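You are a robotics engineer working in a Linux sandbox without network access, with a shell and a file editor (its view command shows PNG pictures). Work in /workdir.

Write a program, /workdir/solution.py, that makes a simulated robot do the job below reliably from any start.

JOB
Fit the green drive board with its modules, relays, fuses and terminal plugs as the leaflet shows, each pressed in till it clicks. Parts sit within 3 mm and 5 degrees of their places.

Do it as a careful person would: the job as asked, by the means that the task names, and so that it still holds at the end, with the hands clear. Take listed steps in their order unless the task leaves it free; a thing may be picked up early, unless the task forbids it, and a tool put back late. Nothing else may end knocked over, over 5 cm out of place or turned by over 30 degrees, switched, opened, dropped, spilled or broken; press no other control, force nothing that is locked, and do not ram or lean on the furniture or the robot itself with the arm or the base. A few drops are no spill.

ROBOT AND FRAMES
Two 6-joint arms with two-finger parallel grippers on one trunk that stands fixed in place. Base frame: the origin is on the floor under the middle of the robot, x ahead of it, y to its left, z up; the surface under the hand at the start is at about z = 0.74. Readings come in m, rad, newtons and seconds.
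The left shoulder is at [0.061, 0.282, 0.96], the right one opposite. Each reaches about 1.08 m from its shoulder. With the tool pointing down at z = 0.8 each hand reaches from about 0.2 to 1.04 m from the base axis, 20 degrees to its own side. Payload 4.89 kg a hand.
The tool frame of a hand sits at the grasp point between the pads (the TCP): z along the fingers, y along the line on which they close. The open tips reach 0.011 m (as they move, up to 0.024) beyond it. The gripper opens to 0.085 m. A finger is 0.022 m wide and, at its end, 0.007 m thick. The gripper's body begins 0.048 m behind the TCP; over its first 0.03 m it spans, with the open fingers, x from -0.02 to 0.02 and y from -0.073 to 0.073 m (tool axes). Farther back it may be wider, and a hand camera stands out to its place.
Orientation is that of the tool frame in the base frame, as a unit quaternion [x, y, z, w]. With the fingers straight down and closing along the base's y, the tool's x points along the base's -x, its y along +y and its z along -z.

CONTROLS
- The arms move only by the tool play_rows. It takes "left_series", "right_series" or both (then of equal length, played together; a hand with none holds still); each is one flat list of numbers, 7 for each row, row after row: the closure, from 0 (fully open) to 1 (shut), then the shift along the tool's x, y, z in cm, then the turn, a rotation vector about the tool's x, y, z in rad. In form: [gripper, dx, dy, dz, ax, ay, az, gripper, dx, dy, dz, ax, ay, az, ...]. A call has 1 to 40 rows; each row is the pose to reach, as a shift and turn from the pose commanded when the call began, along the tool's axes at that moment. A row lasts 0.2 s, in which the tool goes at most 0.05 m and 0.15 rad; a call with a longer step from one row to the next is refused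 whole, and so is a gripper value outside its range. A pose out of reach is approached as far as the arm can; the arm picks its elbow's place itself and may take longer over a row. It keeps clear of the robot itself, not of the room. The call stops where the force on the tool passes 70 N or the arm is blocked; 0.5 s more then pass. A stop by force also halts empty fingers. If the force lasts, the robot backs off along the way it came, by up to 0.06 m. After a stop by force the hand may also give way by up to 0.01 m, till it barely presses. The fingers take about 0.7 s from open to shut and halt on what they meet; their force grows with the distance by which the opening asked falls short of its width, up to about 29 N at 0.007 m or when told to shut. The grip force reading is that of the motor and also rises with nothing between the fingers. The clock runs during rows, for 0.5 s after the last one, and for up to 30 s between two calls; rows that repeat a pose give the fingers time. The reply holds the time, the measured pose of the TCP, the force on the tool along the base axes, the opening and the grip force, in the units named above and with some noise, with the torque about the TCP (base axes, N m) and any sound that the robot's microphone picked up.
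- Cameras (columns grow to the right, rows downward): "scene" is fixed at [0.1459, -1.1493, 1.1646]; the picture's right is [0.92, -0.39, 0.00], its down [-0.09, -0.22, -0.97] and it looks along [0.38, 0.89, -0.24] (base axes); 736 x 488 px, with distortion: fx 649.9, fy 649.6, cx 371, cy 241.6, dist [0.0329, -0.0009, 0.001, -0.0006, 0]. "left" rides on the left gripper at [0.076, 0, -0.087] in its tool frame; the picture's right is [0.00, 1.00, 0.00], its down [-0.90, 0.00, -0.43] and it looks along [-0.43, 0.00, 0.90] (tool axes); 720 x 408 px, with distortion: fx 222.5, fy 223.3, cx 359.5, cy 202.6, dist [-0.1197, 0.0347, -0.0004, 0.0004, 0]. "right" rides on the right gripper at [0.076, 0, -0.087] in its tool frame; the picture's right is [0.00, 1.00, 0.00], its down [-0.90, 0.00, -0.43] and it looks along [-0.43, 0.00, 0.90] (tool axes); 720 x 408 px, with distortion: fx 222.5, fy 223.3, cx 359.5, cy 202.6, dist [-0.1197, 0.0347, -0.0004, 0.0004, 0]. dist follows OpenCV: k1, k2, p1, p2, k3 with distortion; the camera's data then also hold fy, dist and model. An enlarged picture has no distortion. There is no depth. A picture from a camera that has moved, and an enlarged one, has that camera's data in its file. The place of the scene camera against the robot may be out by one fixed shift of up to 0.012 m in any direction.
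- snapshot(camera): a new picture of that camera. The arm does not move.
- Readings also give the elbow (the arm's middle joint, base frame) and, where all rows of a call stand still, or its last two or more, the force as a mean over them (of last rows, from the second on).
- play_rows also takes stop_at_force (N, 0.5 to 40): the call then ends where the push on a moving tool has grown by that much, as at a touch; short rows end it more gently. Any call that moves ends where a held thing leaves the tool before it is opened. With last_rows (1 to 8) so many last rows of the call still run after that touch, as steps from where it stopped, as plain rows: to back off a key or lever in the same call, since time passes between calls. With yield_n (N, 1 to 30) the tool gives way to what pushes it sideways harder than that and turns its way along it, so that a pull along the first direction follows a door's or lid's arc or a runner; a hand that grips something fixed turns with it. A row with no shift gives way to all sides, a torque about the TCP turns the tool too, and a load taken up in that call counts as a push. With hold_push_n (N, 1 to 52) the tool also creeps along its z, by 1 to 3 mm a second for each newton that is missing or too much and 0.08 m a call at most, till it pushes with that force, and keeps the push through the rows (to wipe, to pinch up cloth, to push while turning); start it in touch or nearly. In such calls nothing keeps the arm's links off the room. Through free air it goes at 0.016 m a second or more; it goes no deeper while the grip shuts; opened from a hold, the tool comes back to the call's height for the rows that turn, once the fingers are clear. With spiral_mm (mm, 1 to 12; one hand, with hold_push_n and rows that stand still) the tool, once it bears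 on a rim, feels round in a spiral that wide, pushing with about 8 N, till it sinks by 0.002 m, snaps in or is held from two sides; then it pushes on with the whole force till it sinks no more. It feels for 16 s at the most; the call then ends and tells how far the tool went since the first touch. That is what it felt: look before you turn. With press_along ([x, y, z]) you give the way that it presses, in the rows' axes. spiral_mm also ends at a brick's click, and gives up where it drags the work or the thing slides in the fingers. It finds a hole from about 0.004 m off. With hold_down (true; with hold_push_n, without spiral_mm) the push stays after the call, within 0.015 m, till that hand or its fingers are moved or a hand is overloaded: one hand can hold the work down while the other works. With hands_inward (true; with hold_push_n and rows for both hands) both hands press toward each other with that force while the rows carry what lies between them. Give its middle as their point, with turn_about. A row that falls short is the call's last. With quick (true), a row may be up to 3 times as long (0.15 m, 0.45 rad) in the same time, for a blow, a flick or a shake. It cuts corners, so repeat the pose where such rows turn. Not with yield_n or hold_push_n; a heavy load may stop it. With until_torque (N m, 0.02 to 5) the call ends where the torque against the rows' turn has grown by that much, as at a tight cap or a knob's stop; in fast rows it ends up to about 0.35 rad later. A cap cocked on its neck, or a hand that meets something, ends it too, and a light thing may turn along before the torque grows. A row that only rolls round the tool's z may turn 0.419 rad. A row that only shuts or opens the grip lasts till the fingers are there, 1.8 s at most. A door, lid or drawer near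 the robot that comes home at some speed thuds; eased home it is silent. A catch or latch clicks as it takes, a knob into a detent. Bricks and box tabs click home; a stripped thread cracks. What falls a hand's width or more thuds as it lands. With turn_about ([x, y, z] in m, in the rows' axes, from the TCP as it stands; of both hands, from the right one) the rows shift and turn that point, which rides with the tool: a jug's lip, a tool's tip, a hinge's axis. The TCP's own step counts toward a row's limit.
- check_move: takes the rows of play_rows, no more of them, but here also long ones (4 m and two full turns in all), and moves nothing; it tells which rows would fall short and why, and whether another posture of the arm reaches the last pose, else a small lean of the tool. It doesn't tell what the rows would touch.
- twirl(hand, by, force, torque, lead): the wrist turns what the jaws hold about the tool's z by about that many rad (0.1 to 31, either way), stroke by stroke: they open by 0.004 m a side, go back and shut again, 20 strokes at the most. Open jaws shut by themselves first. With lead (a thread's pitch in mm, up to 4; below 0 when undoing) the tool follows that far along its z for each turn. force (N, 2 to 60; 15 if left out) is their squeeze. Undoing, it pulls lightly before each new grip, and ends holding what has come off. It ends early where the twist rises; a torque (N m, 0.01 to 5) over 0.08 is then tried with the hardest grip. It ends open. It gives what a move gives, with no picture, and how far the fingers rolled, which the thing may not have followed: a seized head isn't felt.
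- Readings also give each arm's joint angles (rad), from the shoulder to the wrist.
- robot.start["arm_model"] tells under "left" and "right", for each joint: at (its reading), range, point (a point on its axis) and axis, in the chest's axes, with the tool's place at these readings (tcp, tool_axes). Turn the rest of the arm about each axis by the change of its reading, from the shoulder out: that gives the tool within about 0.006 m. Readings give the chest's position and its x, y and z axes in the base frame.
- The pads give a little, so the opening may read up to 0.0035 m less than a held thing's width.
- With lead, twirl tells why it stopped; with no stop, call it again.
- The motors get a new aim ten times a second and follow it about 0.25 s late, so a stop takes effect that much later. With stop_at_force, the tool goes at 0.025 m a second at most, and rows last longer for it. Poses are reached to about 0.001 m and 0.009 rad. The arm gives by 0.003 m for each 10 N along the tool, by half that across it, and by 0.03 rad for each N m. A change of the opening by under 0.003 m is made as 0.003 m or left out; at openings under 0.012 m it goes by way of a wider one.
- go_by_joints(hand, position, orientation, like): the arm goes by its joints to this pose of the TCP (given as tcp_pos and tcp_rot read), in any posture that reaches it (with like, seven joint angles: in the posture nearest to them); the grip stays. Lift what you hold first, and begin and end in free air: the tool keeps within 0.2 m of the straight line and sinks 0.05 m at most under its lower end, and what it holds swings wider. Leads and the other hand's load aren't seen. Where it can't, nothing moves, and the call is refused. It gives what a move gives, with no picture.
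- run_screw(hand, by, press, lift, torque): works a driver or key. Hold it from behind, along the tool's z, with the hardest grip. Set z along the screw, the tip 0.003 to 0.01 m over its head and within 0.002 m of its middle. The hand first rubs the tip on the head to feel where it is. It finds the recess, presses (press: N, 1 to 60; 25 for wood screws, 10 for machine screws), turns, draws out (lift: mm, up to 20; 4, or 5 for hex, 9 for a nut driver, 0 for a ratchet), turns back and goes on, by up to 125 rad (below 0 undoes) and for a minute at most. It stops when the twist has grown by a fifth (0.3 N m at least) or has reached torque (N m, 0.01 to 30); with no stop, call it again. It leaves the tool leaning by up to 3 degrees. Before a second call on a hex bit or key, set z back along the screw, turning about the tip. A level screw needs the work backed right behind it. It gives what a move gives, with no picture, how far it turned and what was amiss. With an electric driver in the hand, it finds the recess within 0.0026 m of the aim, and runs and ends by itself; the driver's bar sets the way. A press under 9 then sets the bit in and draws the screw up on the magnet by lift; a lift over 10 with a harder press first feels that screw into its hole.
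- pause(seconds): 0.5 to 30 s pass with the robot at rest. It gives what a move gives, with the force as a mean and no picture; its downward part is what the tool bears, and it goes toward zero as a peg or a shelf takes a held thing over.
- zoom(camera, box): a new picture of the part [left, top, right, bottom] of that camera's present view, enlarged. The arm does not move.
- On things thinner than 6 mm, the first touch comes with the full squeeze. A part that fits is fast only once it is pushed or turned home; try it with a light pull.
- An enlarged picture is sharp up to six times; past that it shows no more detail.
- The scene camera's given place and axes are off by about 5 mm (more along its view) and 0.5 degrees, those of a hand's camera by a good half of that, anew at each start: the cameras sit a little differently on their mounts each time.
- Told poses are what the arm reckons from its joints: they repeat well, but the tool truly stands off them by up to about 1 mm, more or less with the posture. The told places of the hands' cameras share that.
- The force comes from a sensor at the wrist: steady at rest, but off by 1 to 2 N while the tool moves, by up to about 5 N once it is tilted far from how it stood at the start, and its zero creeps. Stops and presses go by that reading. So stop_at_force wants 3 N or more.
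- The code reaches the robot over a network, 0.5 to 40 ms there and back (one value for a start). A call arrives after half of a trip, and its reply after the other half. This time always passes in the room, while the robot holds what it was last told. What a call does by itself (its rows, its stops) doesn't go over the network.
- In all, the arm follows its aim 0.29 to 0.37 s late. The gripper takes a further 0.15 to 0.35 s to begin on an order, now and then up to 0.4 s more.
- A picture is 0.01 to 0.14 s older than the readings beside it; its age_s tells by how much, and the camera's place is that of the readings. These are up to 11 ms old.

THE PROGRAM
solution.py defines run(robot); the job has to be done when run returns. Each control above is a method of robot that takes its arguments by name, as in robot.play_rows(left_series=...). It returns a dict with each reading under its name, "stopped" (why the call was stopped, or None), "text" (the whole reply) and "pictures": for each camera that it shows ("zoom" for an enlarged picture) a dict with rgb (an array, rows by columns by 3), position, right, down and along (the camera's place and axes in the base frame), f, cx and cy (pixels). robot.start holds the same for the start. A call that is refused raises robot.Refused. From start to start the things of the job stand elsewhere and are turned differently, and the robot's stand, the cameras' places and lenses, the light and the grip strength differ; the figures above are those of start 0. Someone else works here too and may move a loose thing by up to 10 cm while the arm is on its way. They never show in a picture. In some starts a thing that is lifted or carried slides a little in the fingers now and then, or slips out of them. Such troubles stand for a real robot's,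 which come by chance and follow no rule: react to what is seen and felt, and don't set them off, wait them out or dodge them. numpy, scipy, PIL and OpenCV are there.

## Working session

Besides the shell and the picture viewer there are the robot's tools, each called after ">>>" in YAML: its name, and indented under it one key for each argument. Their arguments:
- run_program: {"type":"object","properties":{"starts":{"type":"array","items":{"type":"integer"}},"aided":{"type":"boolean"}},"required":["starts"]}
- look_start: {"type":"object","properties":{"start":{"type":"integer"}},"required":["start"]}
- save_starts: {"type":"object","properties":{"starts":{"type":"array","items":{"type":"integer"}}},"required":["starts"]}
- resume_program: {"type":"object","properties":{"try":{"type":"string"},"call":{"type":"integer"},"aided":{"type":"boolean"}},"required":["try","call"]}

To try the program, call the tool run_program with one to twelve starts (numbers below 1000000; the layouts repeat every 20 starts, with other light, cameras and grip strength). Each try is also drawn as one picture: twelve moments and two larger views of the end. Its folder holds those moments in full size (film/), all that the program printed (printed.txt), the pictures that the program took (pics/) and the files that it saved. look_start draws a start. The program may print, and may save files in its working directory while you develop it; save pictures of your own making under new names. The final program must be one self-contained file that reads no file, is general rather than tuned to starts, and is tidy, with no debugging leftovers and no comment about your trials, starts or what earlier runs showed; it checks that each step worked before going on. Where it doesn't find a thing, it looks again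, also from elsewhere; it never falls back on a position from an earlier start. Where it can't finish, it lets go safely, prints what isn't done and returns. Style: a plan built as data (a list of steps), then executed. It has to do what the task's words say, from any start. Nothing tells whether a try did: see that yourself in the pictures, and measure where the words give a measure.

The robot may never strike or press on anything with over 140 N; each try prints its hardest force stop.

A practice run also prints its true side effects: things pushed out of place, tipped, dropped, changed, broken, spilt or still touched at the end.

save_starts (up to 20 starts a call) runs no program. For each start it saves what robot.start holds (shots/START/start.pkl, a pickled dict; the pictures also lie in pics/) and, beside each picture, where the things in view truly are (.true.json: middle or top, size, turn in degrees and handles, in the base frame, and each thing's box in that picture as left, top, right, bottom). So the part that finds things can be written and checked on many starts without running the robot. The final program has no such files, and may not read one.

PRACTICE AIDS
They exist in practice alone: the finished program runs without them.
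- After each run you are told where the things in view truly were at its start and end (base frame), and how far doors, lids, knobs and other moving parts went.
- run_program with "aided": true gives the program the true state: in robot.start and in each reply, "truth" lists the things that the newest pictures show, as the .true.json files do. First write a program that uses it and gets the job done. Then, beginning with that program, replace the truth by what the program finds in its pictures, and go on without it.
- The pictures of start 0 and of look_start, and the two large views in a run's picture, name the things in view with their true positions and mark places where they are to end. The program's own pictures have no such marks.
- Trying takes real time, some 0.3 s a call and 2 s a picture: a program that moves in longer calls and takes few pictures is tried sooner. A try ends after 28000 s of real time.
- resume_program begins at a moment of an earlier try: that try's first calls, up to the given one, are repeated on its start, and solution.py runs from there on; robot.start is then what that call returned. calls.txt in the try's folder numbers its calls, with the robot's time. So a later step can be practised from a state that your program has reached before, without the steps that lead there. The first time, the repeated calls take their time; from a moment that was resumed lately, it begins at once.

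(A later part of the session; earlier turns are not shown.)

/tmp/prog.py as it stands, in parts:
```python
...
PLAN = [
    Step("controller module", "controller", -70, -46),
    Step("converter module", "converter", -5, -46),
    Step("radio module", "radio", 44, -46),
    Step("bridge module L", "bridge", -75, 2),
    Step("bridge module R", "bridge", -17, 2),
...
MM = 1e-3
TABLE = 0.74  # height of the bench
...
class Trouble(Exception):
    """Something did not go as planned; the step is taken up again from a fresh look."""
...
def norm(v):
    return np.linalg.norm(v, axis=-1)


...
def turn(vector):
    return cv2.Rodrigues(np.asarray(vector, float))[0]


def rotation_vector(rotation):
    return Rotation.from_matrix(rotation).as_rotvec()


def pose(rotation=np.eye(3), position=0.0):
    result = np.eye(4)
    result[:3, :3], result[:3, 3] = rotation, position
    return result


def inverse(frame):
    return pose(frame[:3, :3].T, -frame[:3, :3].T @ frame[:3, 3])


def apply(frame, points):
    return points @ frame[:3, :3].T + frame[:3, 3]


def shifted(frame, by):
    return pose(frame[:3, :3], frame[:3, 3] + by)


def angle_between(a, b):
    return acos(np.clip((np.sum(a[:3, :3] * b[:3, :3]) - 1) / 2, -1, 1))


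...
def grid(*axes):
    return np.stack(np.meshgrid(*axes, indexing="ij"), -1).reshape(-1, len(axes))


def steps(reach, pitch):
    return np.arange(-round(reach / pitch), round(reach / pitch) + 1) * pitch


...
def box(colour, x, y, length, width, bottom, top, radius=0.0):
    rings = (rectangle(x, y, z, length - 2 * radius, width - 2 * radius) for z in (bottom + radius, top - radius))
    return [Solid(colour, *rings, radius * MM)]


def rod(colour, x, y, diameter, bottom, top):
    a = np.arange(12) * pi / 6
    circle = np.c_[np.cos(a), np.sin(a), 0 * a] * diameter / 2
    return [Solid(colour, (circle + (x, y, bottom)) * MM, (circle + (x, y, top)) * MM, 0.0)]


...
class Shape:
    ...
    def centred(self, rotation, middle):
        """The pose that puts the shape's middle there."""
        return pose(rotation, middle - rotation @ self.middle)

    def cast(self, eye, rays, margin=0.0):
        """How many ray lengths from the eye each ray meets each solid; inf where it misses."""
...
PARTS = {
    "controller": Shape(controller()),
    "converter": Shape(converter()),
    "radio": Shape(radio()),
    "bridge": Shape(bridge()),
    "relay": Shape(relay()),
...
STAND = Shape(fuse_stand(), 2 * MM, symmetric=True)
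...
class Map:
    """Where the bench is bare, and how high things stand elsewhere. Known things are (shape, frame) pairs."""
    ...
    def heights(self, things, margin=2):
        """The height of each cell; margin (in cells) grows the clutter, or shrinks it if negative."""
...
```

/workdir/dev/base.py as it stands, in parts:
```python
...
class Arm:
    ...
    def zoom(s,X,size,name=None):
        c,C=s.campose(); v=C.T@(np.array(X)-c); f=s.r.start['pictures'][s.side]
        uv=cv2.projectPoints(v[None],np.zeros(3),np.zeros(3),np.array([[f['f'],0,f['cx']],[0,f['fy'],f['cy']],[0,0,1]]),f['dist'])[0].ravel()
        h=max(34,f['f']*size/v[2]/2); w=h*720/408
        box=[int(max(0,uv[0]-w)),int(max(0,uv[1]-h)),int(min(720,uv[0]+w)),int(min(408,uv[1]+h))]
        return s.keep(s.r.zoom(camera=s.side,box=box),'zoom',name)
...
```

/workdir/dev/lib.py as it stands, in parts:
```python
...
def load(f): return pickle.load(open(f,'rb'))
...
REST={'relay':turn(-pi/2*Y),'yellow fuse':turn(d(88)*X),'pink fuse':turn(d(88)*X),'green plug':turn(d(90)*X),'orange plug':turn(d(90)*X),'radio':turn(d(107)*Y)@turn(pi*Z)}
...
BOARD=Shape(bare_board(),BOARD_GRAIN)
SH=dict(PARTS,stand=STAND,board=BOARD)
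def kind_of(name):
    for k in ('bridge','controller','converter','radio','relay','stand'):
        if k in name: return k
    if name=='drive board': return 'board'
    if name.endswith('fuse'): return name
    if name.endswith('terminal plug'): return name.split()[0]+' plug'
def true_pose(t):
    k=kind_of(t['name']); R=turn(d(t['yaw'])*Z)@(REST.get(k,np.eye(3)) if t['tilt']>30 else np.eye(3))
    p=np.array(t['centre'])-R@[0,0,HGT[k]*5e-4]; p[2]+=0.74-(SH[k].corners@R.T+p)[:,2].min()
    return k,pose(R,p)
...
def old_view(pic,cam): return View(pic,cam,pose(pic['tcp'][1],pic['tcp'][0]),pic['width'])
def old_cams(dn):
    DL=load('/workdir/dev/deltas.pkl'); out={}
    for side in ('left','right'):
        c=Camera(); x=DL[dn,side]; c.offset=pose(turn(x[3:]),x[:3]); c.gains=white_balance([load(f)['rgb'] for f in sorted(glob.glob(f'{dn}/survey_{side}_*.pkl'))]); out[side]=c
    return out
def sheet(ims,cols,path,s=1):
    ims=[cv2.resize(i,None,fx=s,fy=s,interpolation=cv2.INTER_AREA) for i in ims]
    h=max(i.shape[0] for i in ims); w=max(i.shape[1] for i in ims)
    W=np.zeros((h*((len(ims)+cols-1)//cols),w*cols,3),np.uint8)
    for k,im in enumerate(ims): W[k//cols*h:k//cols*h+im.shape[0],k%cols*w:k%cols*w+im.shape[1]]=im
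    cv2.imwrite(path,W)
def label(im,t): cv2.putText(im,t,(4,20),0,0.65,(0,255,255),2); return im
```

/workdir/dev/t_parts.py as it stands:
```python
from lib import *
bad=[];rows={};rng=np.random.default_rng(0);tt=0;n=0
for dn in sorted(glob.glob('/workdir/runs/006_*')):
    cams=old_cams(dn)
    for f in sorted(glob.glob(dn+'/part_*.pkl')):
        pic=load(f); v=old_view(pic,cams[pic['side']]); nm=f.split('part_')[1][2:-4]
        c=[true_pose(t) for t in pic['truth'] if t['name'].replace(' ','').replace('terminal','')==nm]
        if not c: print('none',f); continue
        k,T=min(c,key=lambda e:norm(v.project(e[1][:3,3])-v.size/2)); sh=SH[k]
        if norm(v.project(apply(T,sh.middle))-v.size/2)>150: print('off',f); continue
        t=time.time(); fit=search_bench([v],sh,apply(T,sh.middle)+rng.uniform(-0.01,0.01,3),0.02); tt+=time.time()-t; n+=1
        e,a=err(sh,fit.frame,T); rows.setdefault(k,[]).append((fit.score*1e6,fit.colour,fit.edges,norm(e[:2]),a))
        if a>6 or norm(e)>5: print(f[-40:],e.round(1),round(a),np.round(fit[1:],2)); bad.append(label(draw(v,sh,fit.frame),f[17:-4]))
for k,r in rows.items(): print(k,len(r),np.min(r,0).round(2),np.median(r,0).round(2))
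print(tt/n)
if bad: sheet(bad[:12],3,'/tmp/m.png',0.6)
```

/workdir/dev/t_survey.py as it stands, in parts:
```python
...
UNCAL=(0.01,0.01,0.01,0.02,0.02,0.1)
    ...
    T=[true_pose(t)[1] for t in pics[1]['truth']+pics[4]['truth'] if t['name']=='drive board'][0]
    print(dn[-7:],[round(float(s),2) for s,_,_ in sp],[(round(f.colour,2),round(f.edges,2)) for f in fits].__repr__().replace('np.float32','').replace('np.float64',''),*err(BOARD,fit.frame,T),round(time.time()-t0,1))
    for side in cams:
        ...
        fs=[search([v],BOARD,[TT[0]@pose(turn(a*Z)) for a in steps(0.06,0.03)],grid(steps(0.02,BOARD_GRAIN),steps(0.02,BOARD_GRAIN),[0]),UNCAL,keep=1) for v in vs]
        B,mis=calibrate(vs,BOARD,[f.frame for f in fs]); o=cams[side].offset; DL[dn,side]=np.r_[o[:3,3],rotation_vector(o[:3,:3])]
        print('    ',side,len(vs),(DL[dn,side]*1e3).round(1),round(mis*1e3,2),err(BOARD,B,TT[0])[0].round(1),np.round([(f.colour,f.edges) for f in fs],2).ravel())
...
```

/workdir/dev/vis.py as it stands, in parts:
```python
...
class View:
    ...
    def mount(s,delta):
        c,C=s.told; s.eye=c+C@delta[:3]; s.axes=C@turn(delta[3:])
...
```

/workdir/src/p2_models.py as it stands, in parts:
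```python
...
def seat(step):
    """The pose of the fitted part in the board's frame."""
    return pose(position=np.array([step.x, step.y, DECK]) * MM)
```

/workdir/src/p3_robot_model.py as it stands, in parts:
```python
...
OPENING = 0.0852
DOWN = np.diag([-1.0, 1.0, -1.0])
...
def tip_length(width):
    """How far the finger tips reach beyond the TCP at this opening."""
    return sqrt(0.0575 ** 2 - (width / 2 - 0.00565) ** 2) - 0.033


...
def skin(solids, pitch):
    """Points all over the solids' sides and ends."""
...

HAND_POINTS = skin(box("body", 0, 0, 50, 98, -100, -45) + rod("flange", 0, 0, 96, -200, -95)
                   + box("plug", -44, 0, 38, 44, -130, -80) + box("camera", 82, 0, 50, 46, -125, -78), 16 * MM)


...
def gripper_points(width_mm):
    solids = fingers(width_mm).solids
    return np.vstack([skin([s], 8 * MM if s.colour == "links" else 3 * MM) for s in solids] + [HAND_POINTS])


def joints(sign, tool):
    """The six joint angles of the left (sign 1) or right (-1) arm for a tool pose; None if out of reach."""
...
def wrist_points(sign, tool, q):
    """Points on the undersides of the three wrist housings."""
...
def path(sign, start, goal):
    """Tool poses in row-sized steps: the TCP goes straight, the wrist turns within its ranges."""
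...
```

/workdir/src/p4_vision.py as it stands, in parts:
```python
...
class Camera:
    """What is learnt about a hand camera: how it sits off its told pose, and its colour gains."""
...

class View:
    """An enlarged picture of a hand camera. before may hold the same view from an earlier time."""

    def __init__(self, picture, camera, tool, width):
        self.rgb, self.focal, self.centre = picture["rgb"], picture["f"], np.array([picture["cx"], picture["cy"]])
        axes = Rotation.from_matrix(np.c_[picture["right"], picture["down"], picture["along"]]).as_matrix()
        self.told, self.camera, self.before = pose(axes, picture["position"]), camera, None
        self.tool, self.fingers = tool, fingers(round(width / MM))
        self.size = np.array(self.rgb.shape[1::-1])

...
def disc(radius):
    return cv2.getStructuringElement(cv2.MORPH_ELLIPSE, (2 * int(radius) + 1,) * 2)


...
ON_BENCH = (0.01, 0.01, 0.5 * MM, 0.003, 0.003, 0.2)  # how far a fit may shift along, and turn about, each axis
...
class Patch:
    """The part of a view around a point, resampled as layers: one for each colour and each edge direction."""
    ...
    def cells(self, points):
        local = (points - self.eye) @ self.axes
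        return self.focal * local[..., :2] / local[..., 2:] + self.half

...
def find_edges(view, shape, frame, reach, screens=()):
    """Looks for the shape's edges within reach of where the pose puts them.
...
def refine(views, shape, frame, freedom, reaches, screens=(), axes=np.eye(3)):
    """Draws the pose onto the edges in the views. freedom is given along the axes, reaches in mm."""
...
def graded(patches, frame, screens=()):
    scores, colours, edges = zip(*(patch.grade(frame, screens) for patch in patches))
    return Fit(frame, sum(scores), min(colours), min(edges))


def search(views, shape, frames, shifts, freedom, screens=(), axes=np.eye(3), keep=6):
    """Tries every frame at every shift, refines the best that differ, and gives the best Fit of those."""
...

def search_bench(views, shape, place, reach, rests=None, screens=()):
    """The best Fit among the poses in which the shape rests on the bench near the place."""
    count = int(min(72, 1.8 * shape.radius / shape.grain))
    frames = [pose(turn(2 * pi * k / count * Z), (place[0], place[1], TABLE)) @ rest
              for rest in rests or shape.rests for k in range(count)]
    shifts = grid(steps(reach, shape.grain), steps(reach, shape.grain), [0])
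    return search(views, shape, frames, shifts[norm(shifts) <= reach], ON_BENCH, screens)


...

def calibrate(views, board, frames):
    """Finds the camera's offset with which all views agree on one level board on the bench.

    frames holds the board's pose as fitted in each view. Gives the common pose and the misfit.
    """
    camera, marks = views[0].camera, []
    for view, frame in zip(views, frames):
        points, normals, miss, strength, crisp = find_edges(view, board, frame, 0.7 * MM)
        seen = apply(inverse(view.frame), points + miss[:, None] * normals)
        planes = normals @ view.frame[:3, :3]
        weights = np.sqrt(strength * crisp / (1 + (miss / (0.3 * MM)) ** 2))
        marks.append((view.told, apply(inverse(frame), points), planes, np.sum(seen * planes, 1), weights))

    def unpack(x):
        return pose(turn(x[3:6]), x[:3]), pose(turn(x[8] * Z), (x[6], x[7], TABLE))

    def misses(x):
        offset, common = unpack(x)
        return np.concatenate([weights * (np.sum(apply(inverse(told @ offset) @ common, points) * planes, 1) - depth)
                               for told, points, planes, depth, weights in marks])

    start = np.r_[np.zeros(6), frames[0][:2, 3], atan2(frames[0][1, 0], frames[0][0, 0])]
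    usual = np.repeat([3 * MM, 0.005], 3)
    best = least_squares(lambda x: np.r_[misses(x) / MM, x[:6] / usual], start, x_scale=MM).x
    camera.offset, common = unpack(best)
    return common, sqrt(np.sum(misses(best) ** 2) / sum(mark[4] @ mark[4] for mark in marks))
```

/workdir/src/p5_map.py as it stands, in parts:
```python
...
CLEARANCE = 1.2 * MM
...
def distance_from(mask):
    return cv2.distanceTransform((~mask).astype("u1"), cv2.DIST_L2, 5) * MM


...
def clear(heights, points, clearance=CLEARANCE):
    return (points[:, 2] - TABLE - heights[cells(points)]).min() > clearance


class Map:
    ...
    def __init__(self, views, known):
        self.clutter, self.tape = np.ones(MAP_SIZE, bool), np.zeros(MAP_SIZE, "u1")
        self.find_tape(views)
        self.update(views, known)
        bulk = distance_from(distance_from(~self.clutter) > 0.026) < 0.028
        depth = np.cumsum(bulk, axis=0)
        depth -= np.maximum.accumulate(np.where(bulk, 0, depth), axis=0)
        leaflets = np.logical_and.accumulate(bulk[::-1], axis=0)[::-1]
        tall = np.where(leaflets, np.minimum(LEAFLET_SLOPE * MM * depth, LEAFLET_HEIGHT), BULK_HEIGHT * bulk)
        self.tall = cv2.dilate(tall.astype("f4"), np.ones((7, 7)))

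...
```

```bash
cd /workdir/dev && python3 - <<'E'
s=open('t_survey.py').read()
s=s.replace('''        B,mis=calibrate(vs,BOARD,[f.frame for f in fs]); o=''','''        frames=[f.frame for f in fs]
        for r in range(3):
            frames=[refine([v],BOARD,f,UNCAL,(3,2,1.5,1,1,0.7)) for v,f in zip(vs,frames)]
            B,mis=calibrate(vs,BOARD,frames); frames=[B]*len(vs)
        fs=[graded([Patch(v,BOARD,apply(B,BOARD.middle),0)],B) for v in vs]
        o=''')
s=s.replace("    print(dn[-7:],[round","    0 and print(dn[-7:],[round")
open('t_survey.py','w').write(s)
E
time OMP_NUM_THREADS=1 python3 t_survey.py;  OMP_NUM_THREADS=1 python3 t_parts.py
```

```text
     left 4 [ 2.2 -1.7  3.2 -4.3 -3.8 12.6] 0.27 [0.3 0.1 0. ] [0.71 0.82 0.73 0.82 0.71 0.86 0.77 0.82]
     right 4 [ 4.3 -0.5 -1.9 -2.1 -1.3  1.4] 0.22 [-0.2  0.5  0. ] [0.75 0.88 0.75 0.82 0.74 0.88 0.74 0.84]
     left 4 [ 0.4  1.7 -1.7 -3.5 -8.4  3.1] 0.2 [-0.8 -0.3  0. ] [0.77 0.88 0.76 0.9  0.74 0.89 0.73 0.85]
     right 4 [-0.1 -0.7 -0.6 -7.1  4.3  4.5] 0.31 [-0.1 -0.4  0. ] [0.77 0.85 0.78 0.84 0.72 0.83 0.72 0.79]
     left 4 [ 1.9 -2.6  3.7 -0.2  2.1  3.8] 0.23 [-0.3 -1.   0. ] [0.77 0.86 0.76 0.88 0.73 0.88 0.72 0.84]
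     right 4 [-3.  -0.5  9.4 -8.8  5.7  2.4] 0.3 [-0.2 -0.5  0. ] [0.79 0.83 0.78 0.87 0.74 0.82 0.71 0.8 ]
     left 4 [ 0.1 -0.2 -0.  -3.1 -5.4 -0.7] 0.25 [0.3 0.4 0. ] [0.77 0.86 0.75 0.87 0.72 0.86 0.71 0.83]
     right 4 [-1.8 -1.8  6.3 -6.1  0.5 -1.2] 0.24 [0.1 0.6 0. ] [0.8  0.89 0.79 0.9  0.74 0.86 0.73 0.82]
     left 4 [-4.9  2.1 -2.2 -7.2 -3.9  6.2] 0.29 [0.5 0.9 0. ] [0.73 0.83 0.74 0.8  0.74 0.85 0.77 0.81]
     right 4 [ 2.4 -1.2 -0.6 -6.7 -2.3  2.1] 0.25 [0.5 0.9 0. ] [0.77 0.87 0.76 0.85 0.76 0.87 0.77 0.84]
     left 4 [ 1.3  1.9 -6.2 -5.5 -1.5  6.4] 0.22 [ 0.7 -0.5  0. ] [0.71 0.89 0.74 0.85 0.75 0.88 0.76 0.85]
     right 4 [-1.1 -1.5 -3.1 -6.2 -2.4  3.3] 0.27 [ 0.2 -0.   0. ] [0.78 0.87 0.76 0.84 0.75 0.85 0.77 0.8 ]
     left 4 [ 1.3 -2.9 -2.9 -5.8 -3.7 -1.4] 0.2 [-0.1  0.3  0. ] [0.79 0.87 0.74 0.9  0.75 0.9  0.72 0.84]
     right 4 [ 1.   1.8  4.7 -6.2  1.   1.1] 0.2 [-0.3 -0.1  0. ] [0.78 0.86 0.78 0.89 0.73 0.89 0.72 0.84]
     left 4 [ 1.6  0.4  1.4 -5.2 -2.6  4.6] 0.19 [-0.  -0.7  0. ] [0.75 0.9  0.75 0.87 0.74 0.9  0.76 0.9 ]
     right 4 [ 1.7 -2.2 -1.4  0.   2.1  7.2] 0.26 [0.1 0.5 0. ] [0.76 0.86 0.77 0.85 0.75 0.84 0.74 0.85]
     left 4 [-4.2 -0.3 -4.9 -5.3  3.8  0.3] 0.29 [ 0.2 -0.2  0. ] [0.77 0.82 0.75 0.86 0.73 0.83 0.72 0.8 ]
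     right 4 [-0.1 -2.6  3.7 -7.  -2.3 -2.9] 0.23 [0.2 0.  0. ] [0.79 0.88 0.79 0.89 0.75 0.85 0.72 0.81]
     left 4 [-0.  -4.1  6.8 -3.4 -2.8 -1. ] 0.21 [ 0.2 -0.3  0. ] [0.76 0.89 0.76 0.89 0.71 0.84 0.75 0.83]
     right 4 [ 1.5 -2.1 -5.8 -2.6  5.9 -3. ] 0.32 [ 0.4 -0.5  0. ] [0.79 0.82 0.78 0.84 0.71 0.79 0.75 0.78]
     left 4 [-2.   3.4 -0.4 -3.5  3.3  6.4] 0.23 [0.2 0.7 0. ] [0.79 0.87 0.75 0.89 0.73 0.88 0.73 0.86]
     right 4 [ 2.3 -2.1  0.1 -9.4  3.   6. ] 0.27 [ 0.1 -0.2  0. ] [0.78 0.86 0.79 0.88 0.73 0.83 0.71 0.82]
     left 4 [ 2.1  0.6  2.  -4.2 -2.6 -1.4] 0.28 [-0.6 -0.1  0. ] [0.78 0.83 0.74 0.87 0.72 0.85 0.71 0.83]
     right 4 [-3.4  1.8 -6.  -7.  -2.   5.7] 0.24 [-1.   0.4  0. ] [0.79 0.86 0.77 0.88 0.74 0.86 0.71 0.82]
bridge 24 [1155.31    0.23    0.7     0.1     0.05] [1467.07    0.44    0.78    0.76    0.27]
controller 12 [1989.94    0.47    0.77    0.11    0.17] [2251.8     0.58    0.82    0.61    0.33]
converter 12 [1425.45    0.61    0.83    0.24    0.1 ] [1554.18    0.79    0.84    0.56    0.33]
radio 12 [469.95   0.42   0.47   0.22   0.5 ] [1240.34    0.73    0.81    0.84    0.7 ]
relay 24 [1250.5     0.76    0.62    0.12    0.03] [1350.66    0.82    0.68    0.72    0.38]
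yellow fuse 12 [983.91   0.64   0.77   0.13   0.41] [1215.3     0.89    0.81    0.44    0.53]
pink fuse 12 [883.09   0.83   0.53   0.27   0.41] [1283.6     0.92    0.88    0.71    0.51]
green plug 24 [596.59   0.84   0.47   0.12   0.02] [734.93   0.9    0.65   0.68   0.28]
orange plug 12 [829.1    0.77   0.54   0.31   0.09] [877.85   0.83   0.63   1.02   0.33]
0.19718868533770242
real	1m22.886s
user	1m22.487s
sys	0m0.298s
```

```bash
cat > /workdir/dev/t_map.py <<'E'
from lib import *
ims=[]
for dn in sorted(glob.glob('/workdir/runs/006_*')):
    t0=time.time(); cams=old_cams(dn)
    pics=[load(f) for f in sorted(glob.glob(dn+'/survey_*.pkl'))]; views=[old_view(p,cams[p['side']]) for p in pics]
    tr={}
    for p in pics:
        for t in p['truth']:
            if kind_of(t['name']): tr[t['name'],tuple(t['centre'])]=true_pose(t)
    tr=list(tr.values())
    B=[T for k,T in tr if k=='board'][0]; S=[T for k,T in tr if k=='stand'][0]
    known=[(BOARD,B),(STAND,S)]
    m=Map(views,known); H=m.heights(known); t1=time.time()
    im=cv2.applyColorMap(np.uint8(np.sqrt(np.clip(H/0.28,0,1))*255),cv2.COLORMAP_TURBO); im[H==0]=0
    for k,T in tr: r,c=cells(apply(T,SH[k].middle)); cv2.circle(im,(int(c),int(r)),5,(255,255,255),-1)
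    ims.append(label(cv2.resize(im[::-1,::-1][150:],None,fx=0.33,fy=0.33,interpolation=cv2.INTER_AREA),dn[-7:]))
    print(dn[-7:],round(t1-t0,1))
sheet(ims,4,'/tmp/m.png')
E
cd /workdir/dev && time OMP_NUM_THREADS=1 python3 t_map.py
```

```text
_start1 1.1
start10 1.0
start13 1.0
start14 1.0
start16 1.1
start18 1.1
_start2 1.1
_start3 1.0
_start4 1.0
_start5 1.0
_start6 1.0
_start9 1.1
real	0m13.374s
user	0m13.006s
sys	0m0.356s
```

View /tmp/m.png

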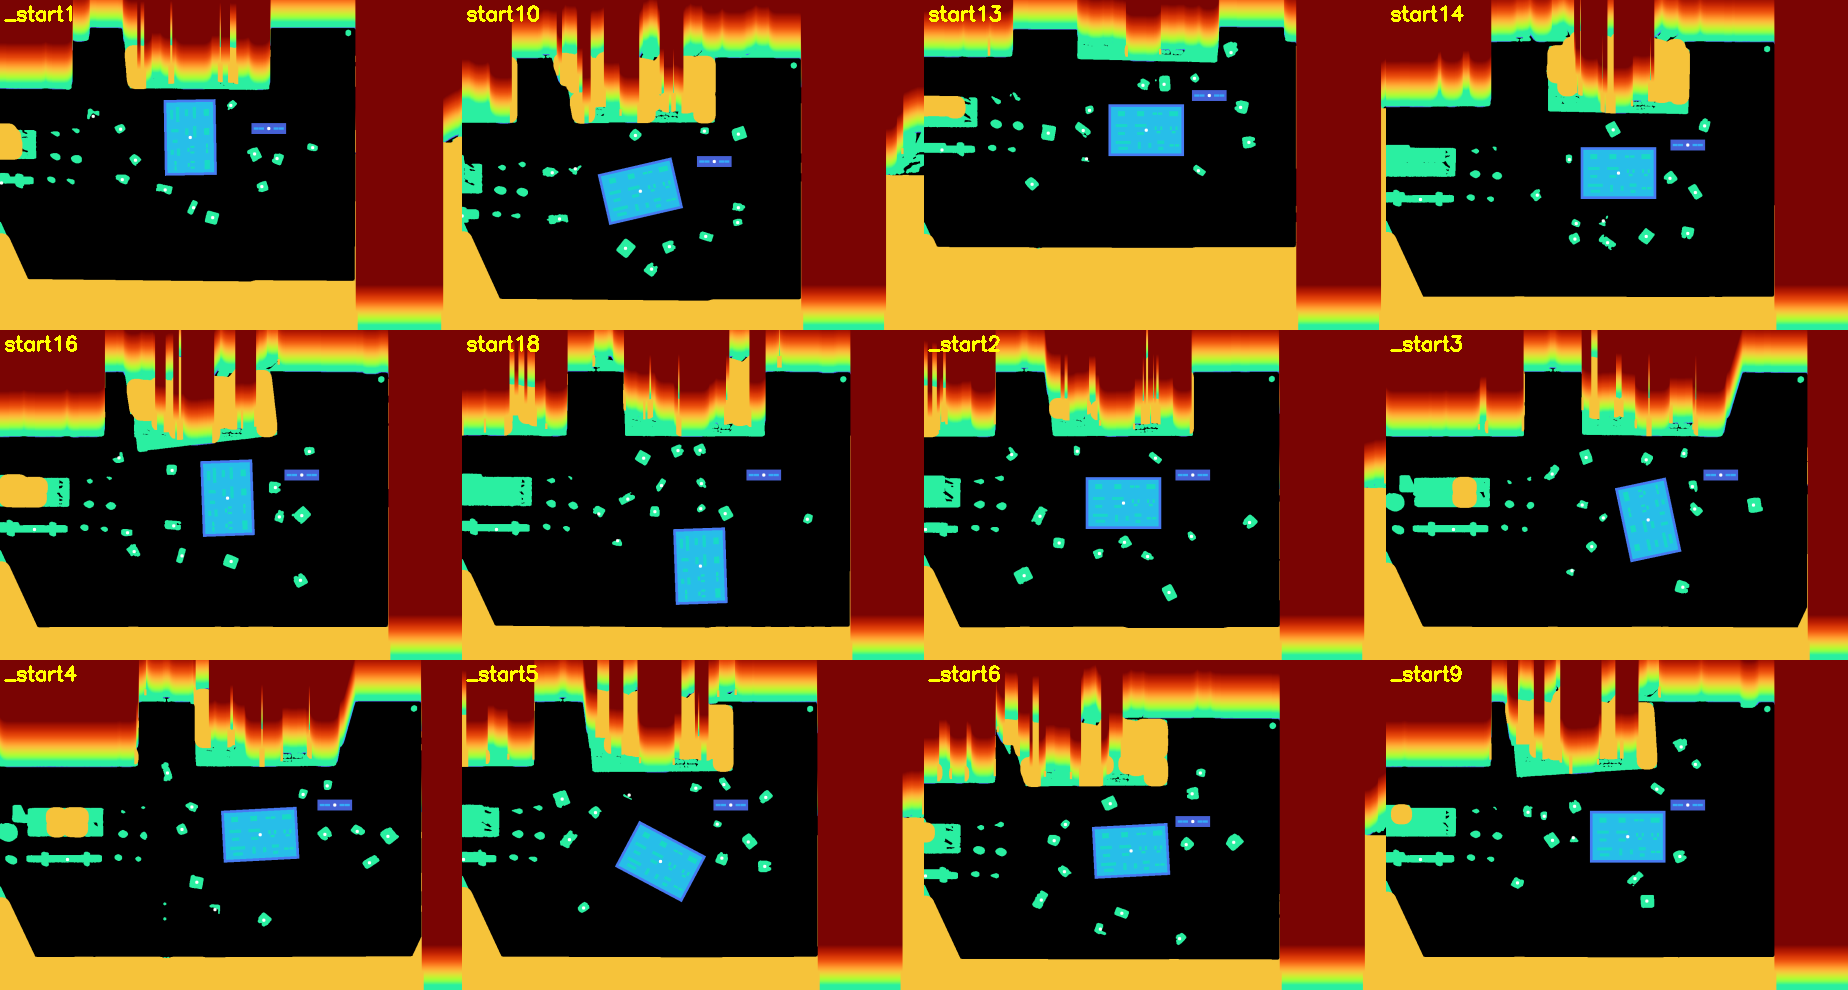

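```bash
cd /workdir/src && python3 - <<'E'
s=open('p5_map.py').read()
s=s.replace('''        bulk = distance_from(distance_from(~self.clutter) > 0.026) < 0.028
''','''        _, areas, sizes, _ = cv2.connectedComponentsWithStats(cv2.erode((~self.clutter).astype("u1"), disc(4)))
        bench = distance_from(areas == 1 + sizes[1:, cv2.CC_STAT_AREA].argmax()) < 5 * MM
        bulk = ~bench & (distance_from(distance_from(bench) > 0.028) < 0.036)
''')
open('p5_map.py','w').write(s)
s=open('p3_robot_model.py').read()
s=s.replace('''HAND_POINTS = skin(box("body", 0, 0, 50, 98, -100, -45) + rod("flange", 0, 0, 96, -200, -95)
                   + box("plug", -44, 0, 38, 44, -130, -80) + box("camera", 82, 0, 50, 46, -125, -78), 16 * MM)
''','''HAND_POINTS = skin(box("body", 0, 0, 48, 96, -100, -46) + rod("flange", 0, 0, 88, -200, -98)
                   + box("plug", -44, 0, 30, 40, -128, -84) + box("camera", 82, 0, 42, 40, -123, -83), 16 * MM)
HAND_CORNERS = HAND_POINTS[ConvexHull(HAND_POINTS).vertices]
''')
open('p3_robot_model.py','w').write(s)
s=open('p4_vision.py').read()
i=s.index('def calibrate(')
s=s[:i]+'''def calibrate(views, board, frames):
    """Sets the camera's offset so that all views agree on one level board on the bench, and gives its pose.

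    frames holds the board's pose as fitted in each view.
    """
    camera, marks = views[0].camera, []
    for view, frame in zip(views, frames):
        points, normals, miss, strength, crisp = find_edges(view, board, frame, 0.7 * MM)
        seen = apply(inverse(view.frame), points + miss[:, None] * normals)
        planes = normals @ view.frame[:3, :3]
        weights = np.sqrt(strength * crisp / (1 + (miss / (0.3 * MM)) ** 2)) / MM
        marks.append((view.told, apply(inverse(frame), points), planes, np.sum(seen * planes, 1), weights))

    def unpack(x):
        return pose(turn(x[3:6]), x[:3]), pose(turn(x[8] * Z), (x[6], x[7], TABLE))

    def misses(x):
        offset, common = unpack(x)
        return np.concatenate([x[:6] / np.repeat([3 * MM, 0.005], 3)] + [
            weights * (np.sum(apply(inverse(told @ offset) @ common, points) * planes, 1) - depth)
            for told, points, planes, depth, weights in marks])

    start = np.r_[np.zeros(6), frames[0][:2, 3], atan2(frames[0][1, 0], frames[0][0, 0])]
    camera.offset, common = unpack(least_squares(misses, start, x_scale=MM).x)
    return common


'''
s=s.replace('''        axes = Rotation.from_matrix(np.c_[picture["right"], picture["down"], picture["along"]]).as_matrix()
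        self.told, self.camera, self.before = pose(axes, picture["position"]), camera, None
''','''        self.told, self.camera, self.before = camera_frame(picture), camera, None
''')
s=s.replace('''class View:''','''def camera_frame(picture):
    axes = Rotation.from_matrix(np.c_[picture["right"], picture["down"], picture["along"]]).as_matrix()
    return pose(axes, picture["position"])


class View:''')
s=s.replace('''def search_bench(''','''def search_near(views, shape, frame, reach, freedom, screens=()):
    """The best Fit close to an expected pose."""
    middle, pitch = apply(frame, shape.middle), 2 * shape.grain / shape.radius
    frames = [shape.centred(turn(yaw * Z) @ frame[:3, :3], middle) for yaw in steps(2 * pitch, pitch)]
    return search(views, shape, frames, level_shifts(reach, shape.grain), freedom, screens, keep=1)


def level_shifts(reach, pitch):
    shifts = grid(steps(reach, pitch), steps(reach, pitch), [0])
    return shifts[norm(shifts) <= reach]


def search_bench(''')
s=s.replace('''    shifts = grid(steps(reach, shape.grain), steps(reach, shape.grain), [0])
    return search(views, shape, frames, shifts[norm(shifts) <= reach], ON_BENCH, screens)''','''    return search(views, shape, frames, level_shifts(reach, shape.grain), ON_BENCH, screens)''')
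open('p4_vision.py','w').write(s)
E
cat > p6_grasps.py <<'E'
# ---------------------------------------------------------------- grasps

Grasp = namedtuple("Grasp", "tool width")  # tool: the tool's pose in the part's frame
PAD_HALF_WIDTH, PIN_LENGTH = 11 * MM, 7 * MM


def grip_faces(shape, closing):
    """The part as the pads see it: points across it, its two surfaces there, and where both are flat."""
    flat = grid(steps(shape.radius, MM), steps(shape.radius, MM))
    points = shape.middle + flat @ np.array([np.cross(closing, Z), Z])
    is_round = np.array([len(solid.lower) > 4 for solid in shape.solids])
    surfaces, good = [], points[:, 2] > PIN_LENGTH
    for side in (10.0, -10.0):
        eye = shape.middle + side * closing
        hits = shape.cast(eye, points - eye)
        surfaces.append(eye @ closing - side * hits.min(1))
        good &= ~is_round[hits.argmin(1)]
    met = np.isfinite(surfaces).all(0)
    return points[met], surfaces[0][met], surfaces[1][met], good[met]


@lru_cache(maxsize=None)
def grasps(shape):
    """All pinches across the part's x or y: arrays of tool poses, widths, and how firm they are (in mm)."""
    tools, widths, firmness = [], [], []
    asides, depths = grid(steps(4 * MM, 2 * MM), np.arange(-8, 17, 1.5) * MM).T
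    for closing in (X, Y):
        points, high, low, good = grip_faces(shape, closing)
        centre = shape.centre_of_mass
        for angle in np.arange(72) * pi / 36:
            z = turn(angle * closing) @ -Z
            x = np.cross(closing, z)
            plane = (points - centre) @ np.c_[x, z]
            inside = np.minimum(PAD_HALF_WIDTH - abs(plane[:, 0] - asides[:, None]), depths[:, None] - plane[:, 1])
            top = np.where(inside > -MM, high, -1).max(1, keepdims=True)
            bottom = np.where(inside > -MM, low, 1).min(1, keepdims=True)
            touch = (inside > 0) & good & (high > top - 0.65 * MM) & (low < bottom + 0.65 * MM)
            share = touch / np.maximum(touch.sum(1, keepdims=True), 1)
            spread = np.sqrt(np.maximum(share @ np.sum(plane ** 2, 1) - np.sum((share @ plane) ** 2, 1), 0))
            overlap = (inside * touch).max(1)
            for i in np.flatnonzero((overlap > 2.5 * MM) & (spread > 2.5 * MM)):
                width, between = top[i, 0] - bottom[i, 0], (top[i, 0] + bottom[i, 0]) / 2
                tcp = centre + asides[i] * x + (depths[i] - tip_length(width)) * z + (between - centre @ closing) * closing
                contact = share[i] @ points + (between - shape.middle @ closing) * closing
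                firm = (min(overlap[i], 9 * MM) + 0.5 * min(spread[i], 7 * MM) - 0.3 * norm(contact[:2])
                        - 0.1 * abs(contact[2] - centre[2]) - 0.1 * abs(asides[i]))
                for flip in (1, -1):
                    tools.append(pose(np.c_[flip * x, flip * closing, z], tcp))
                    widths.append(width)
                    firmness.append(firm / MM)
    return np.array(tools), np.array(widths), np.array(firmness)


def ease(shape, frame, tools, widths, most_lean):
    """How handy each grasp is with the part in this pose: upright and well above the bench. -inf if useless."""
    up = np.einsum("j,njk->nk", frame[2, :3], tools[:, :3, :3])
    tcp = apply(frame, tools[:, :3, 3])[:, 2]
    tips = np.array([tip_length(width) for width in widths])
    pads = tcp + up[:, 2] * tips - abs(up[:, 0]) * PAD_HALF_WIDTH - abs(up[:, 1]) * (widths / 2 + 10 * MM)
    lowest = np.minimum(pads, tcp + (up @ HAND_CORNERS.T).min(1) + 2 * MM)
    lean = np.arccos(np.clip(-up[:, 2], -1, 1))
    merit = np.minimum(lowest - apply(frame, shape.corners)[:, 2].min(), 3.5 * MM) / MM - 3 * lean ** 2 - 12 * abs(up[:, 1])
    return np.where((lowest - TABLE > CLEARANCE) & (lean < most_lean) & (abs(up[:, 1]) < 0.75), merit, -np.inf)


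E
cat > p7_arm.py <<'E'
# ---------------------------------------------------------------- moving and looking

TRAVEL_HEIGHT = 0.068  # all that travels stays this far over the bench: above the tallest fitted part
GAPS = (12 * MM, 7 * MM, 4.5 * MM)  # how much wider than a part the fingers open, as there is room
GUARD_FORCE = 5


class Arm:
    def __init__(self, robot, side):
        self.robot, self.side, self.sign = robot, side, 1 if side == "left" else -1
        self.closure, self.camera, self.lens = 0.0, Camera(), robot.start["pictures"][side]
        self.read(robot.start)
        self.mount = inverse(self.tool) @ camera_frame(self.lens)
        self.park = pose(DOWN, (0.4, 0.6 * self.sign, 1.08))

    def read(self, reply):
        self.tool = pose(Rotation.from_quat(reply[self.side + "_tcp_rot"]).as_matrix(), reply[self.side + "_tcp_pos"])
        self.width = reply[self.side + "_gripper_width"]

    @property
    def holding(self):
        return self.closure == 1 and self.width > 3 * MM

    def play(self, poses, **options):
        rows = []
        for tool in poses:
            row = inverse(self.tool) @ tool
            rows += [self.closure, *row[:3, 3] * 100, *rotation_vector(row[:3, :3])]
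        was_holding = self.holding
        try:
            reply = self.robot.play_rows(**{self.side + "_series": [float(x) for x in rows]}, **options)
        except self.robot.Refused as refusal:
            raise Trouble(f"a move was refused ({refusal})") from None
        self.read(reply)
        if was_holding and self.width <= 3 * MM:
            raise Trouble("the part slipped out of the fingers")
        return reply

    def open(self, width=OPENING):
        self.closure = max(0.0, 1 - width / OPENING)
        self.play([self.tool])

    def shut(self):
        self.closure = 1.0
        self.play([self.tool])

    def follow(self, poses):
        """Goes through the poses in free air."""
        for k in range(0, len(poses), 22):
            stretch = poses[k:k + 22]
            reply = self.play(stretch + stretch[-1:] * 2)
            if reply["stopped"] or norm(self.tool[:3, 3] - stretch[-1][:3, 3]) > 0.012 \
                    or angle_between(self.tool, stretch[-1]) > 0.03:
                raise Trouble(f"the {self.side} arm did not get there ({reply['stopped'] or 'it fell short'})")

    def settle(self, goal, within=0.4 * MM):
        """Takes out what is left of the way to a pose close by."""
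        for _ in range(3):
            if norm(self.tool[:3, 3] - goal[:3, 3]) > within or angle_between(self.tool, goal) > 0.004:
                self.follow(self.line(goal, 0.01))

    def line(self, goal, pitch):
        way, twist = goal[:3, 3] - self.tool[:3, 3], rotation_vector(goal[:3, :3] @ self.tool[:3, :3].T)
        count = min(int(max(norm(way) / pitch, norm(twist) / 0.1)) + 1, 39)
        return [pose(turn(twist * k / count) @ self.tool[:3, :3], self.tool[:3, 3] + way * k / count)
                for k in range(1, count + 1)]

    def feel(self, goal, pitch, force):
        """Goes straight toward the pose until it pushes with this force; gives the reply."""
        return self.play(self.line(goal, pitch) + [goal], stop_at_force=force)

    def rise(self, by):
        """Goes straight up as far as it can reach, by this much at most."""
        ups = [shifted(self.tool, Z * by * share) for share in (1, 0.7, 0.4)]
        self.follow(self.line(next((up for up in ups if joints(self.sign, up) is not None), ups[-1]), 0.012))

    def fits(self, tool, width, heights, clearance=CLEARANCE, load=None):
        """Whether the arm reaches the pose, with hand, wrist and load (points in the tool's frame) clear."""
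        q = joints(self.sign, tool)
        return (q is not None and clear(heights, apply(tool, gripper_points(round(width / MM))), clearance)
                and clear(heights, wrist_points(self.sign, tool, q), clearance)
                and (load is None or clear(heights, apply(tool, load), clearance)))

    def aloft(self, tool, width, load=None):
        """The pose, raised if need be till hand and load are at travelling height."""
        points = gripper_points(round(width / MM))
        lowest = apply(tool, points if load is None else np.vstack([points, load]))[:, 2].min()
        return shifted(tool, Z * max(0.0, TABLE + TRAVEL_HEIGHT - lowest))

    def travel(self, goal, heights, load=None):
        """Goes up as far as needed, across, and down to a pose in free air."""
        hub = pose(DOWN, (0.55, 0.22 * self.sign, TABLE))
        for vias, extra in product(([], [hub]), (0, 0.012, 0.025, 0.05, 0.1, 0.16, 0.24)):
            stops = [self.aloft(tool, self.width, load) for tool in (self.tool, *vias, goal)]
            level = min(stop[2, 3] for stop in stops) + extra
            stops = [self.tool] + [shifted(stop, Z * max(0.0, level - stop[2, 3])) for stop in stops] + [goal]
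            legs = [path(self.sign, a, b) for a, b in zip(stops, stops[1:])]
            if None not in legs and all(self.fits(tool, self.width, heights, 6 * MM, load) and
                                        self.aloft(tool, self.width, load)[2, 3] < tool[2, 3] + 4 * MM
                                        for leg in legs[1:-1] for tool in leg):
                return self.follow([tool for leg in legs for tool in leg + leg[-1:] * (len(leg) > 1)])
        raise Trouble(f"the {self.side} arm has no free way")

    def viewpoint(self, target, heights, distance, slant, azimuth, sight=radians(10)):
        """A free pose from which the camera sees the target, sight off the tool's axis; as near as can be to
        the wanted slant from the vertical and azimuth. None if there is none."""
        options = product(steps(pi, pi / 9)[1:], (0, 0.2, 0.4, 0.6), (0, 0.04))
        for turned, more, farther in sorted(options, key=lambda o: abs(o[0]) + 6 * o[1] + 20 * o[2]):
            axes = turn((azimuth + turned) * Z) @ turn((sight - slant - more) * Y) @ DOWN
            tool = pose(axes, target - axes @ ((distance + farther) * np.array([-sin(sight), 0, cos(sight)]) + self.mount[:3, 3]))
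            if self.fits(tool, self.width, heights, 15 * MM) and self.aloft(tool, self.width)[2, 3] == tool[2, 3]:
                return tool
        return None

    @property
    def azimuth(self):
        """The direction in which the camera looks."""
        return atan2(-self.tool[1, 0], -self.tool[0, 0])

    def photo(self, target, size):
        """An enlarged picture around the target that is this high there."""
        lens, local = self.lens, apply(inverse(self.tool @ self.mount @ self.camera.offset), target)
        matrix = np.array([[lens["f"], 0, lens["cx"]], [0, lens.get("fy", lens["f"]), lens["cy"]], [0, 0, 1]])
        middle = cv2.projectPoints(local[None], np.zeros(3), np.zeros(3), matrix, np.array(lens.get("dist", [])))[0].ravel()
        whole = np.array(lens["rgb"].shape[1::-1])
        half = whole * np.clip(lens["f"] * size / local[2] / whole[1], 1 / 6, 0.8) / 2
        middle = np.clip(middle, half, whole - half)
        reply = self.robot.zoom(camera=self.side, box=[int(round(x)) for x in (*(middle - half), *(middle + half))])
        return View(reply["pictures"]["zoom"], self.camera, self.tool, self.width)


E
cat > /workdir/dev/t_grasp.py <<'E'
from lib import *
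B=pose(position=(0.6,0,TABLE))
for k,sh in PARTS.items():
    t=time.time(); tools,w,f=grasps(sh); print(k,len(w),round(time.time()-t,2))
    up=pose(position=(0.6,0,TABLE)); st=[s for s in PLAN if s.kind==k][0]
    def show(m,tag,fr):
        for i in np.argsort(-m)[:5:2]:
            tip=apply(tools[i],Z*tip_length(w[i]))*1e3
            print('   ',tag,round(m[i],1),'firm',round(f[i],1),'w',round(w[i]*1e3,1),'tip',tip.round(1),'lean',[round(np.degrees(acos(np.clip(-(F@tools[i])[2,2],-1,1)))) for F in fr],'camup',(fr[0]@tools[i])[2,0]>0, np.isfinite(m).sum())
    goal=up if 'fuse' not in k else shifted(up,Z*0.0045)
    show(f+ease(sh,goal,tools,w,1.15)+ease(sh,B@seat(st),tools,w,0.3),'top',[goal])
    if k in REST:
        r=max(sh.rests,key=lambda r:r[2,:3]@REST[k][2]); r=up@r
        show(f+ease(sh,r,tools,w,1.15)+ease(sh,goal,tools,w,1.15),'tip',[r,goal])
E
cd /workdir/dev && OMP_NUM_THREADS=1 python3 t_grasp.py; OMP_NUM_THREADS=1 python3 t_map.py >/dev/null
```

```text
controller 19834 0.55
    top 15.6 firm 8.6 w 24.6 tip [-1.4  0.  10.9] lean [5] camup True 612
    top 15.3 firm 8.3 w 24.6 tip [ 0.6  0.  10.8] lean [5] camup True 612
    top 15.1 firm 8.2 w 24.6 tip [ 0.2  0.  11.1] lean [5] camup False 612
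converter 19030 0.49
    top 14.7 firm 7.8 w 22.0 tip [-0.3  0.   3.5] lean [0] camup False 504
    top 14.7 firm 7.8 w 42.0 tip [ 0.  -0.4  3.5] lean [0] camup False 504
    top 14.2 firm 7.3 w 42.0 tip [0.  1.6 3.5] lean [0] camup False 504
radio 18030 0.41
    top 13.8 firm 6.8 w 28.0 tip [-0.   0.   3.6] lean [0] camup False 352
    top 13.6 firm 6.6 w 24.0 tip [ 0.  -0.1  3.6] lean [0] camup False 352
    top 13.5 firm 6.5 w 24.0 tip [0.  1.9 3.6] lean [0] camup False 352
    tip 3.2 firm 2.8 w 28.0 tip [ 0.5  0.  12.3] lean [42, 65] camup False 7
    tip 2.3 firm 1.9 w 28.0 tip [ 0.4  0.  12.4] lean [47, 60] camup False 7
    tip 1.7 firm 2.9 w 28.0 tip [0.5 0.  9.9] lean [57, 50] camup True 7
bridge 20118 0.52
    top 18.7 firm 11.8 w 26.0 tip [ 0.   1.7 11.7] lean [10] camup False 1190
    top 18.7 firm 11.7 w 26.0 tip [ 0.   1.5 11.7] lean [5] camup True 1190
    top 18.6 firm 11.6 w 26.0 tip [ 0.   1.3 10.2] lean [0] camup False 1190
relay 24480 0.63
    top 19.5 firm 12.5 w 26.0 tip [-0.   0.   5.3] lean [0] camup False 2380
    top 19.5 firm 12.5 w 26.0 tip [-0.   0.   6.8] lean [0] camup False 2380
    top 19.5 firm 12.5 w 26.0 tip [-0.   0.   8.3] lean [0] camup False 2380
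    tip 14.2 firm 10.9 w 26.0 tip [-1.8  0.  19.5] lean [45, 45] camup False 605
    tip 14.1 firm 10.9 w 26.0 tip [-1.9  0.  19.7] lean [40, 50] camup False 605
    tip 14.1 firm 11.1 w 26.0 tip [-3.3  0.  19. ] lean [35, 55] camup False 605
pink fuse 22508 0.55
    top 19.4 firm 12.4 w 8.8 tip [-0.   0.   9.2] lean [0] camup False 2380
    top 19.4 firm 12.4 w 8.8 tip [-0.   0.   7.7] lean [0] camup False 2380
    top 19.4 firm 12.4 w 8.8 tip [-0.   0.   6.2] lean [0] camup False 2380
    tip 6.5 firm 5.7 w 29.2 tip [ 0.   1.8 20.1] lean [23, 65] camup False 29
    tip 6.1 firm 4.3 w 29.2 tip [ 0.   4.  19.6] lean [33, 55] camup False 29
    tip 6.1 firm 3.9 w 29.2 tip [ 0.   3.2 20.7] lean [23, 65] camup False 29
yellow fuse 22508 0.55
    top 19.4 firm 12.4 w 8.8 tip [-0.   0.   9.2] lean [0] camup False 2380
    top 19.4 firm 12.4 w 8.8 tip [-0.   0.   7.7] lean [0] camup False 2380
    top 19.4 firm 12.4 w 8.8 tip [-0.   0.   6.2] lean [0] camup False 2380
    tip 6.5 firm 5.7 w 29.2 tip [ 0.   1.8 20.1] lean [23, 65] camup False 29
    tip 6.1 firm 4.3 w 29.2 tip [ 0.   4.  19.6] lean [33, 55] camup False 29
    tip 6.1 firm 3.9 w 29.2 tip [ 0.   3.2 20.7] lean [23, 65] camup False 29
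orange plug 22720 0.53
    top 19.2 firm 12.2 w 15.0 tip [-0.   0.   5.1] lean [0] camup False 1824
    top 19.2 firm 12.2 w 15.0 tip [-0.   0.   3.6] lean [0] camup False 1824
    top 19.2 firm 12.2 w 15.0 tip [-0.   0.   6.6] lean [0] camup False 1824
    tip 12.1 firm 9.7 w 24.8 tip [ 0.   0.5 13.8] lean [25, 65] camup False 218
    tip 11.8 firm 10.0 w 24.8 tip [ 0.   0.4 13.9] lean [30, 60] camup False 218
    tip 11.7 firm 9.8 w 24.8 tip [ 0.   1.7 12.4] lean [40, 50] camup True 218
green plug 22148 0.52
    top 19.2 firm 12.2 w 15.0 tip [0.  0.  5.2] lean [0] camup False 1848
    top 19.2 firm 12.2 w 15.0 tip [0.  0.  3.7] lean [0] camup False 1848
    top 19.2 firm 12.2 w 15.0 tip [0.  0.  8.2] lean [0] camup False 1848
    tip 12.0 firm 9.7 w 17.2 tip [ 0.   0.5 13.9] lean [25, 65] camup False 218
    tip 11.7 firm 9.3 w 17.2 tip [ 0.   1.6 14.9] lean [35, 55] camup False 218
    tip 11.7 firm 8.8 w 17.2 tip [ 0.   1.7 14.7] lean [30, 60] camup False 218
```

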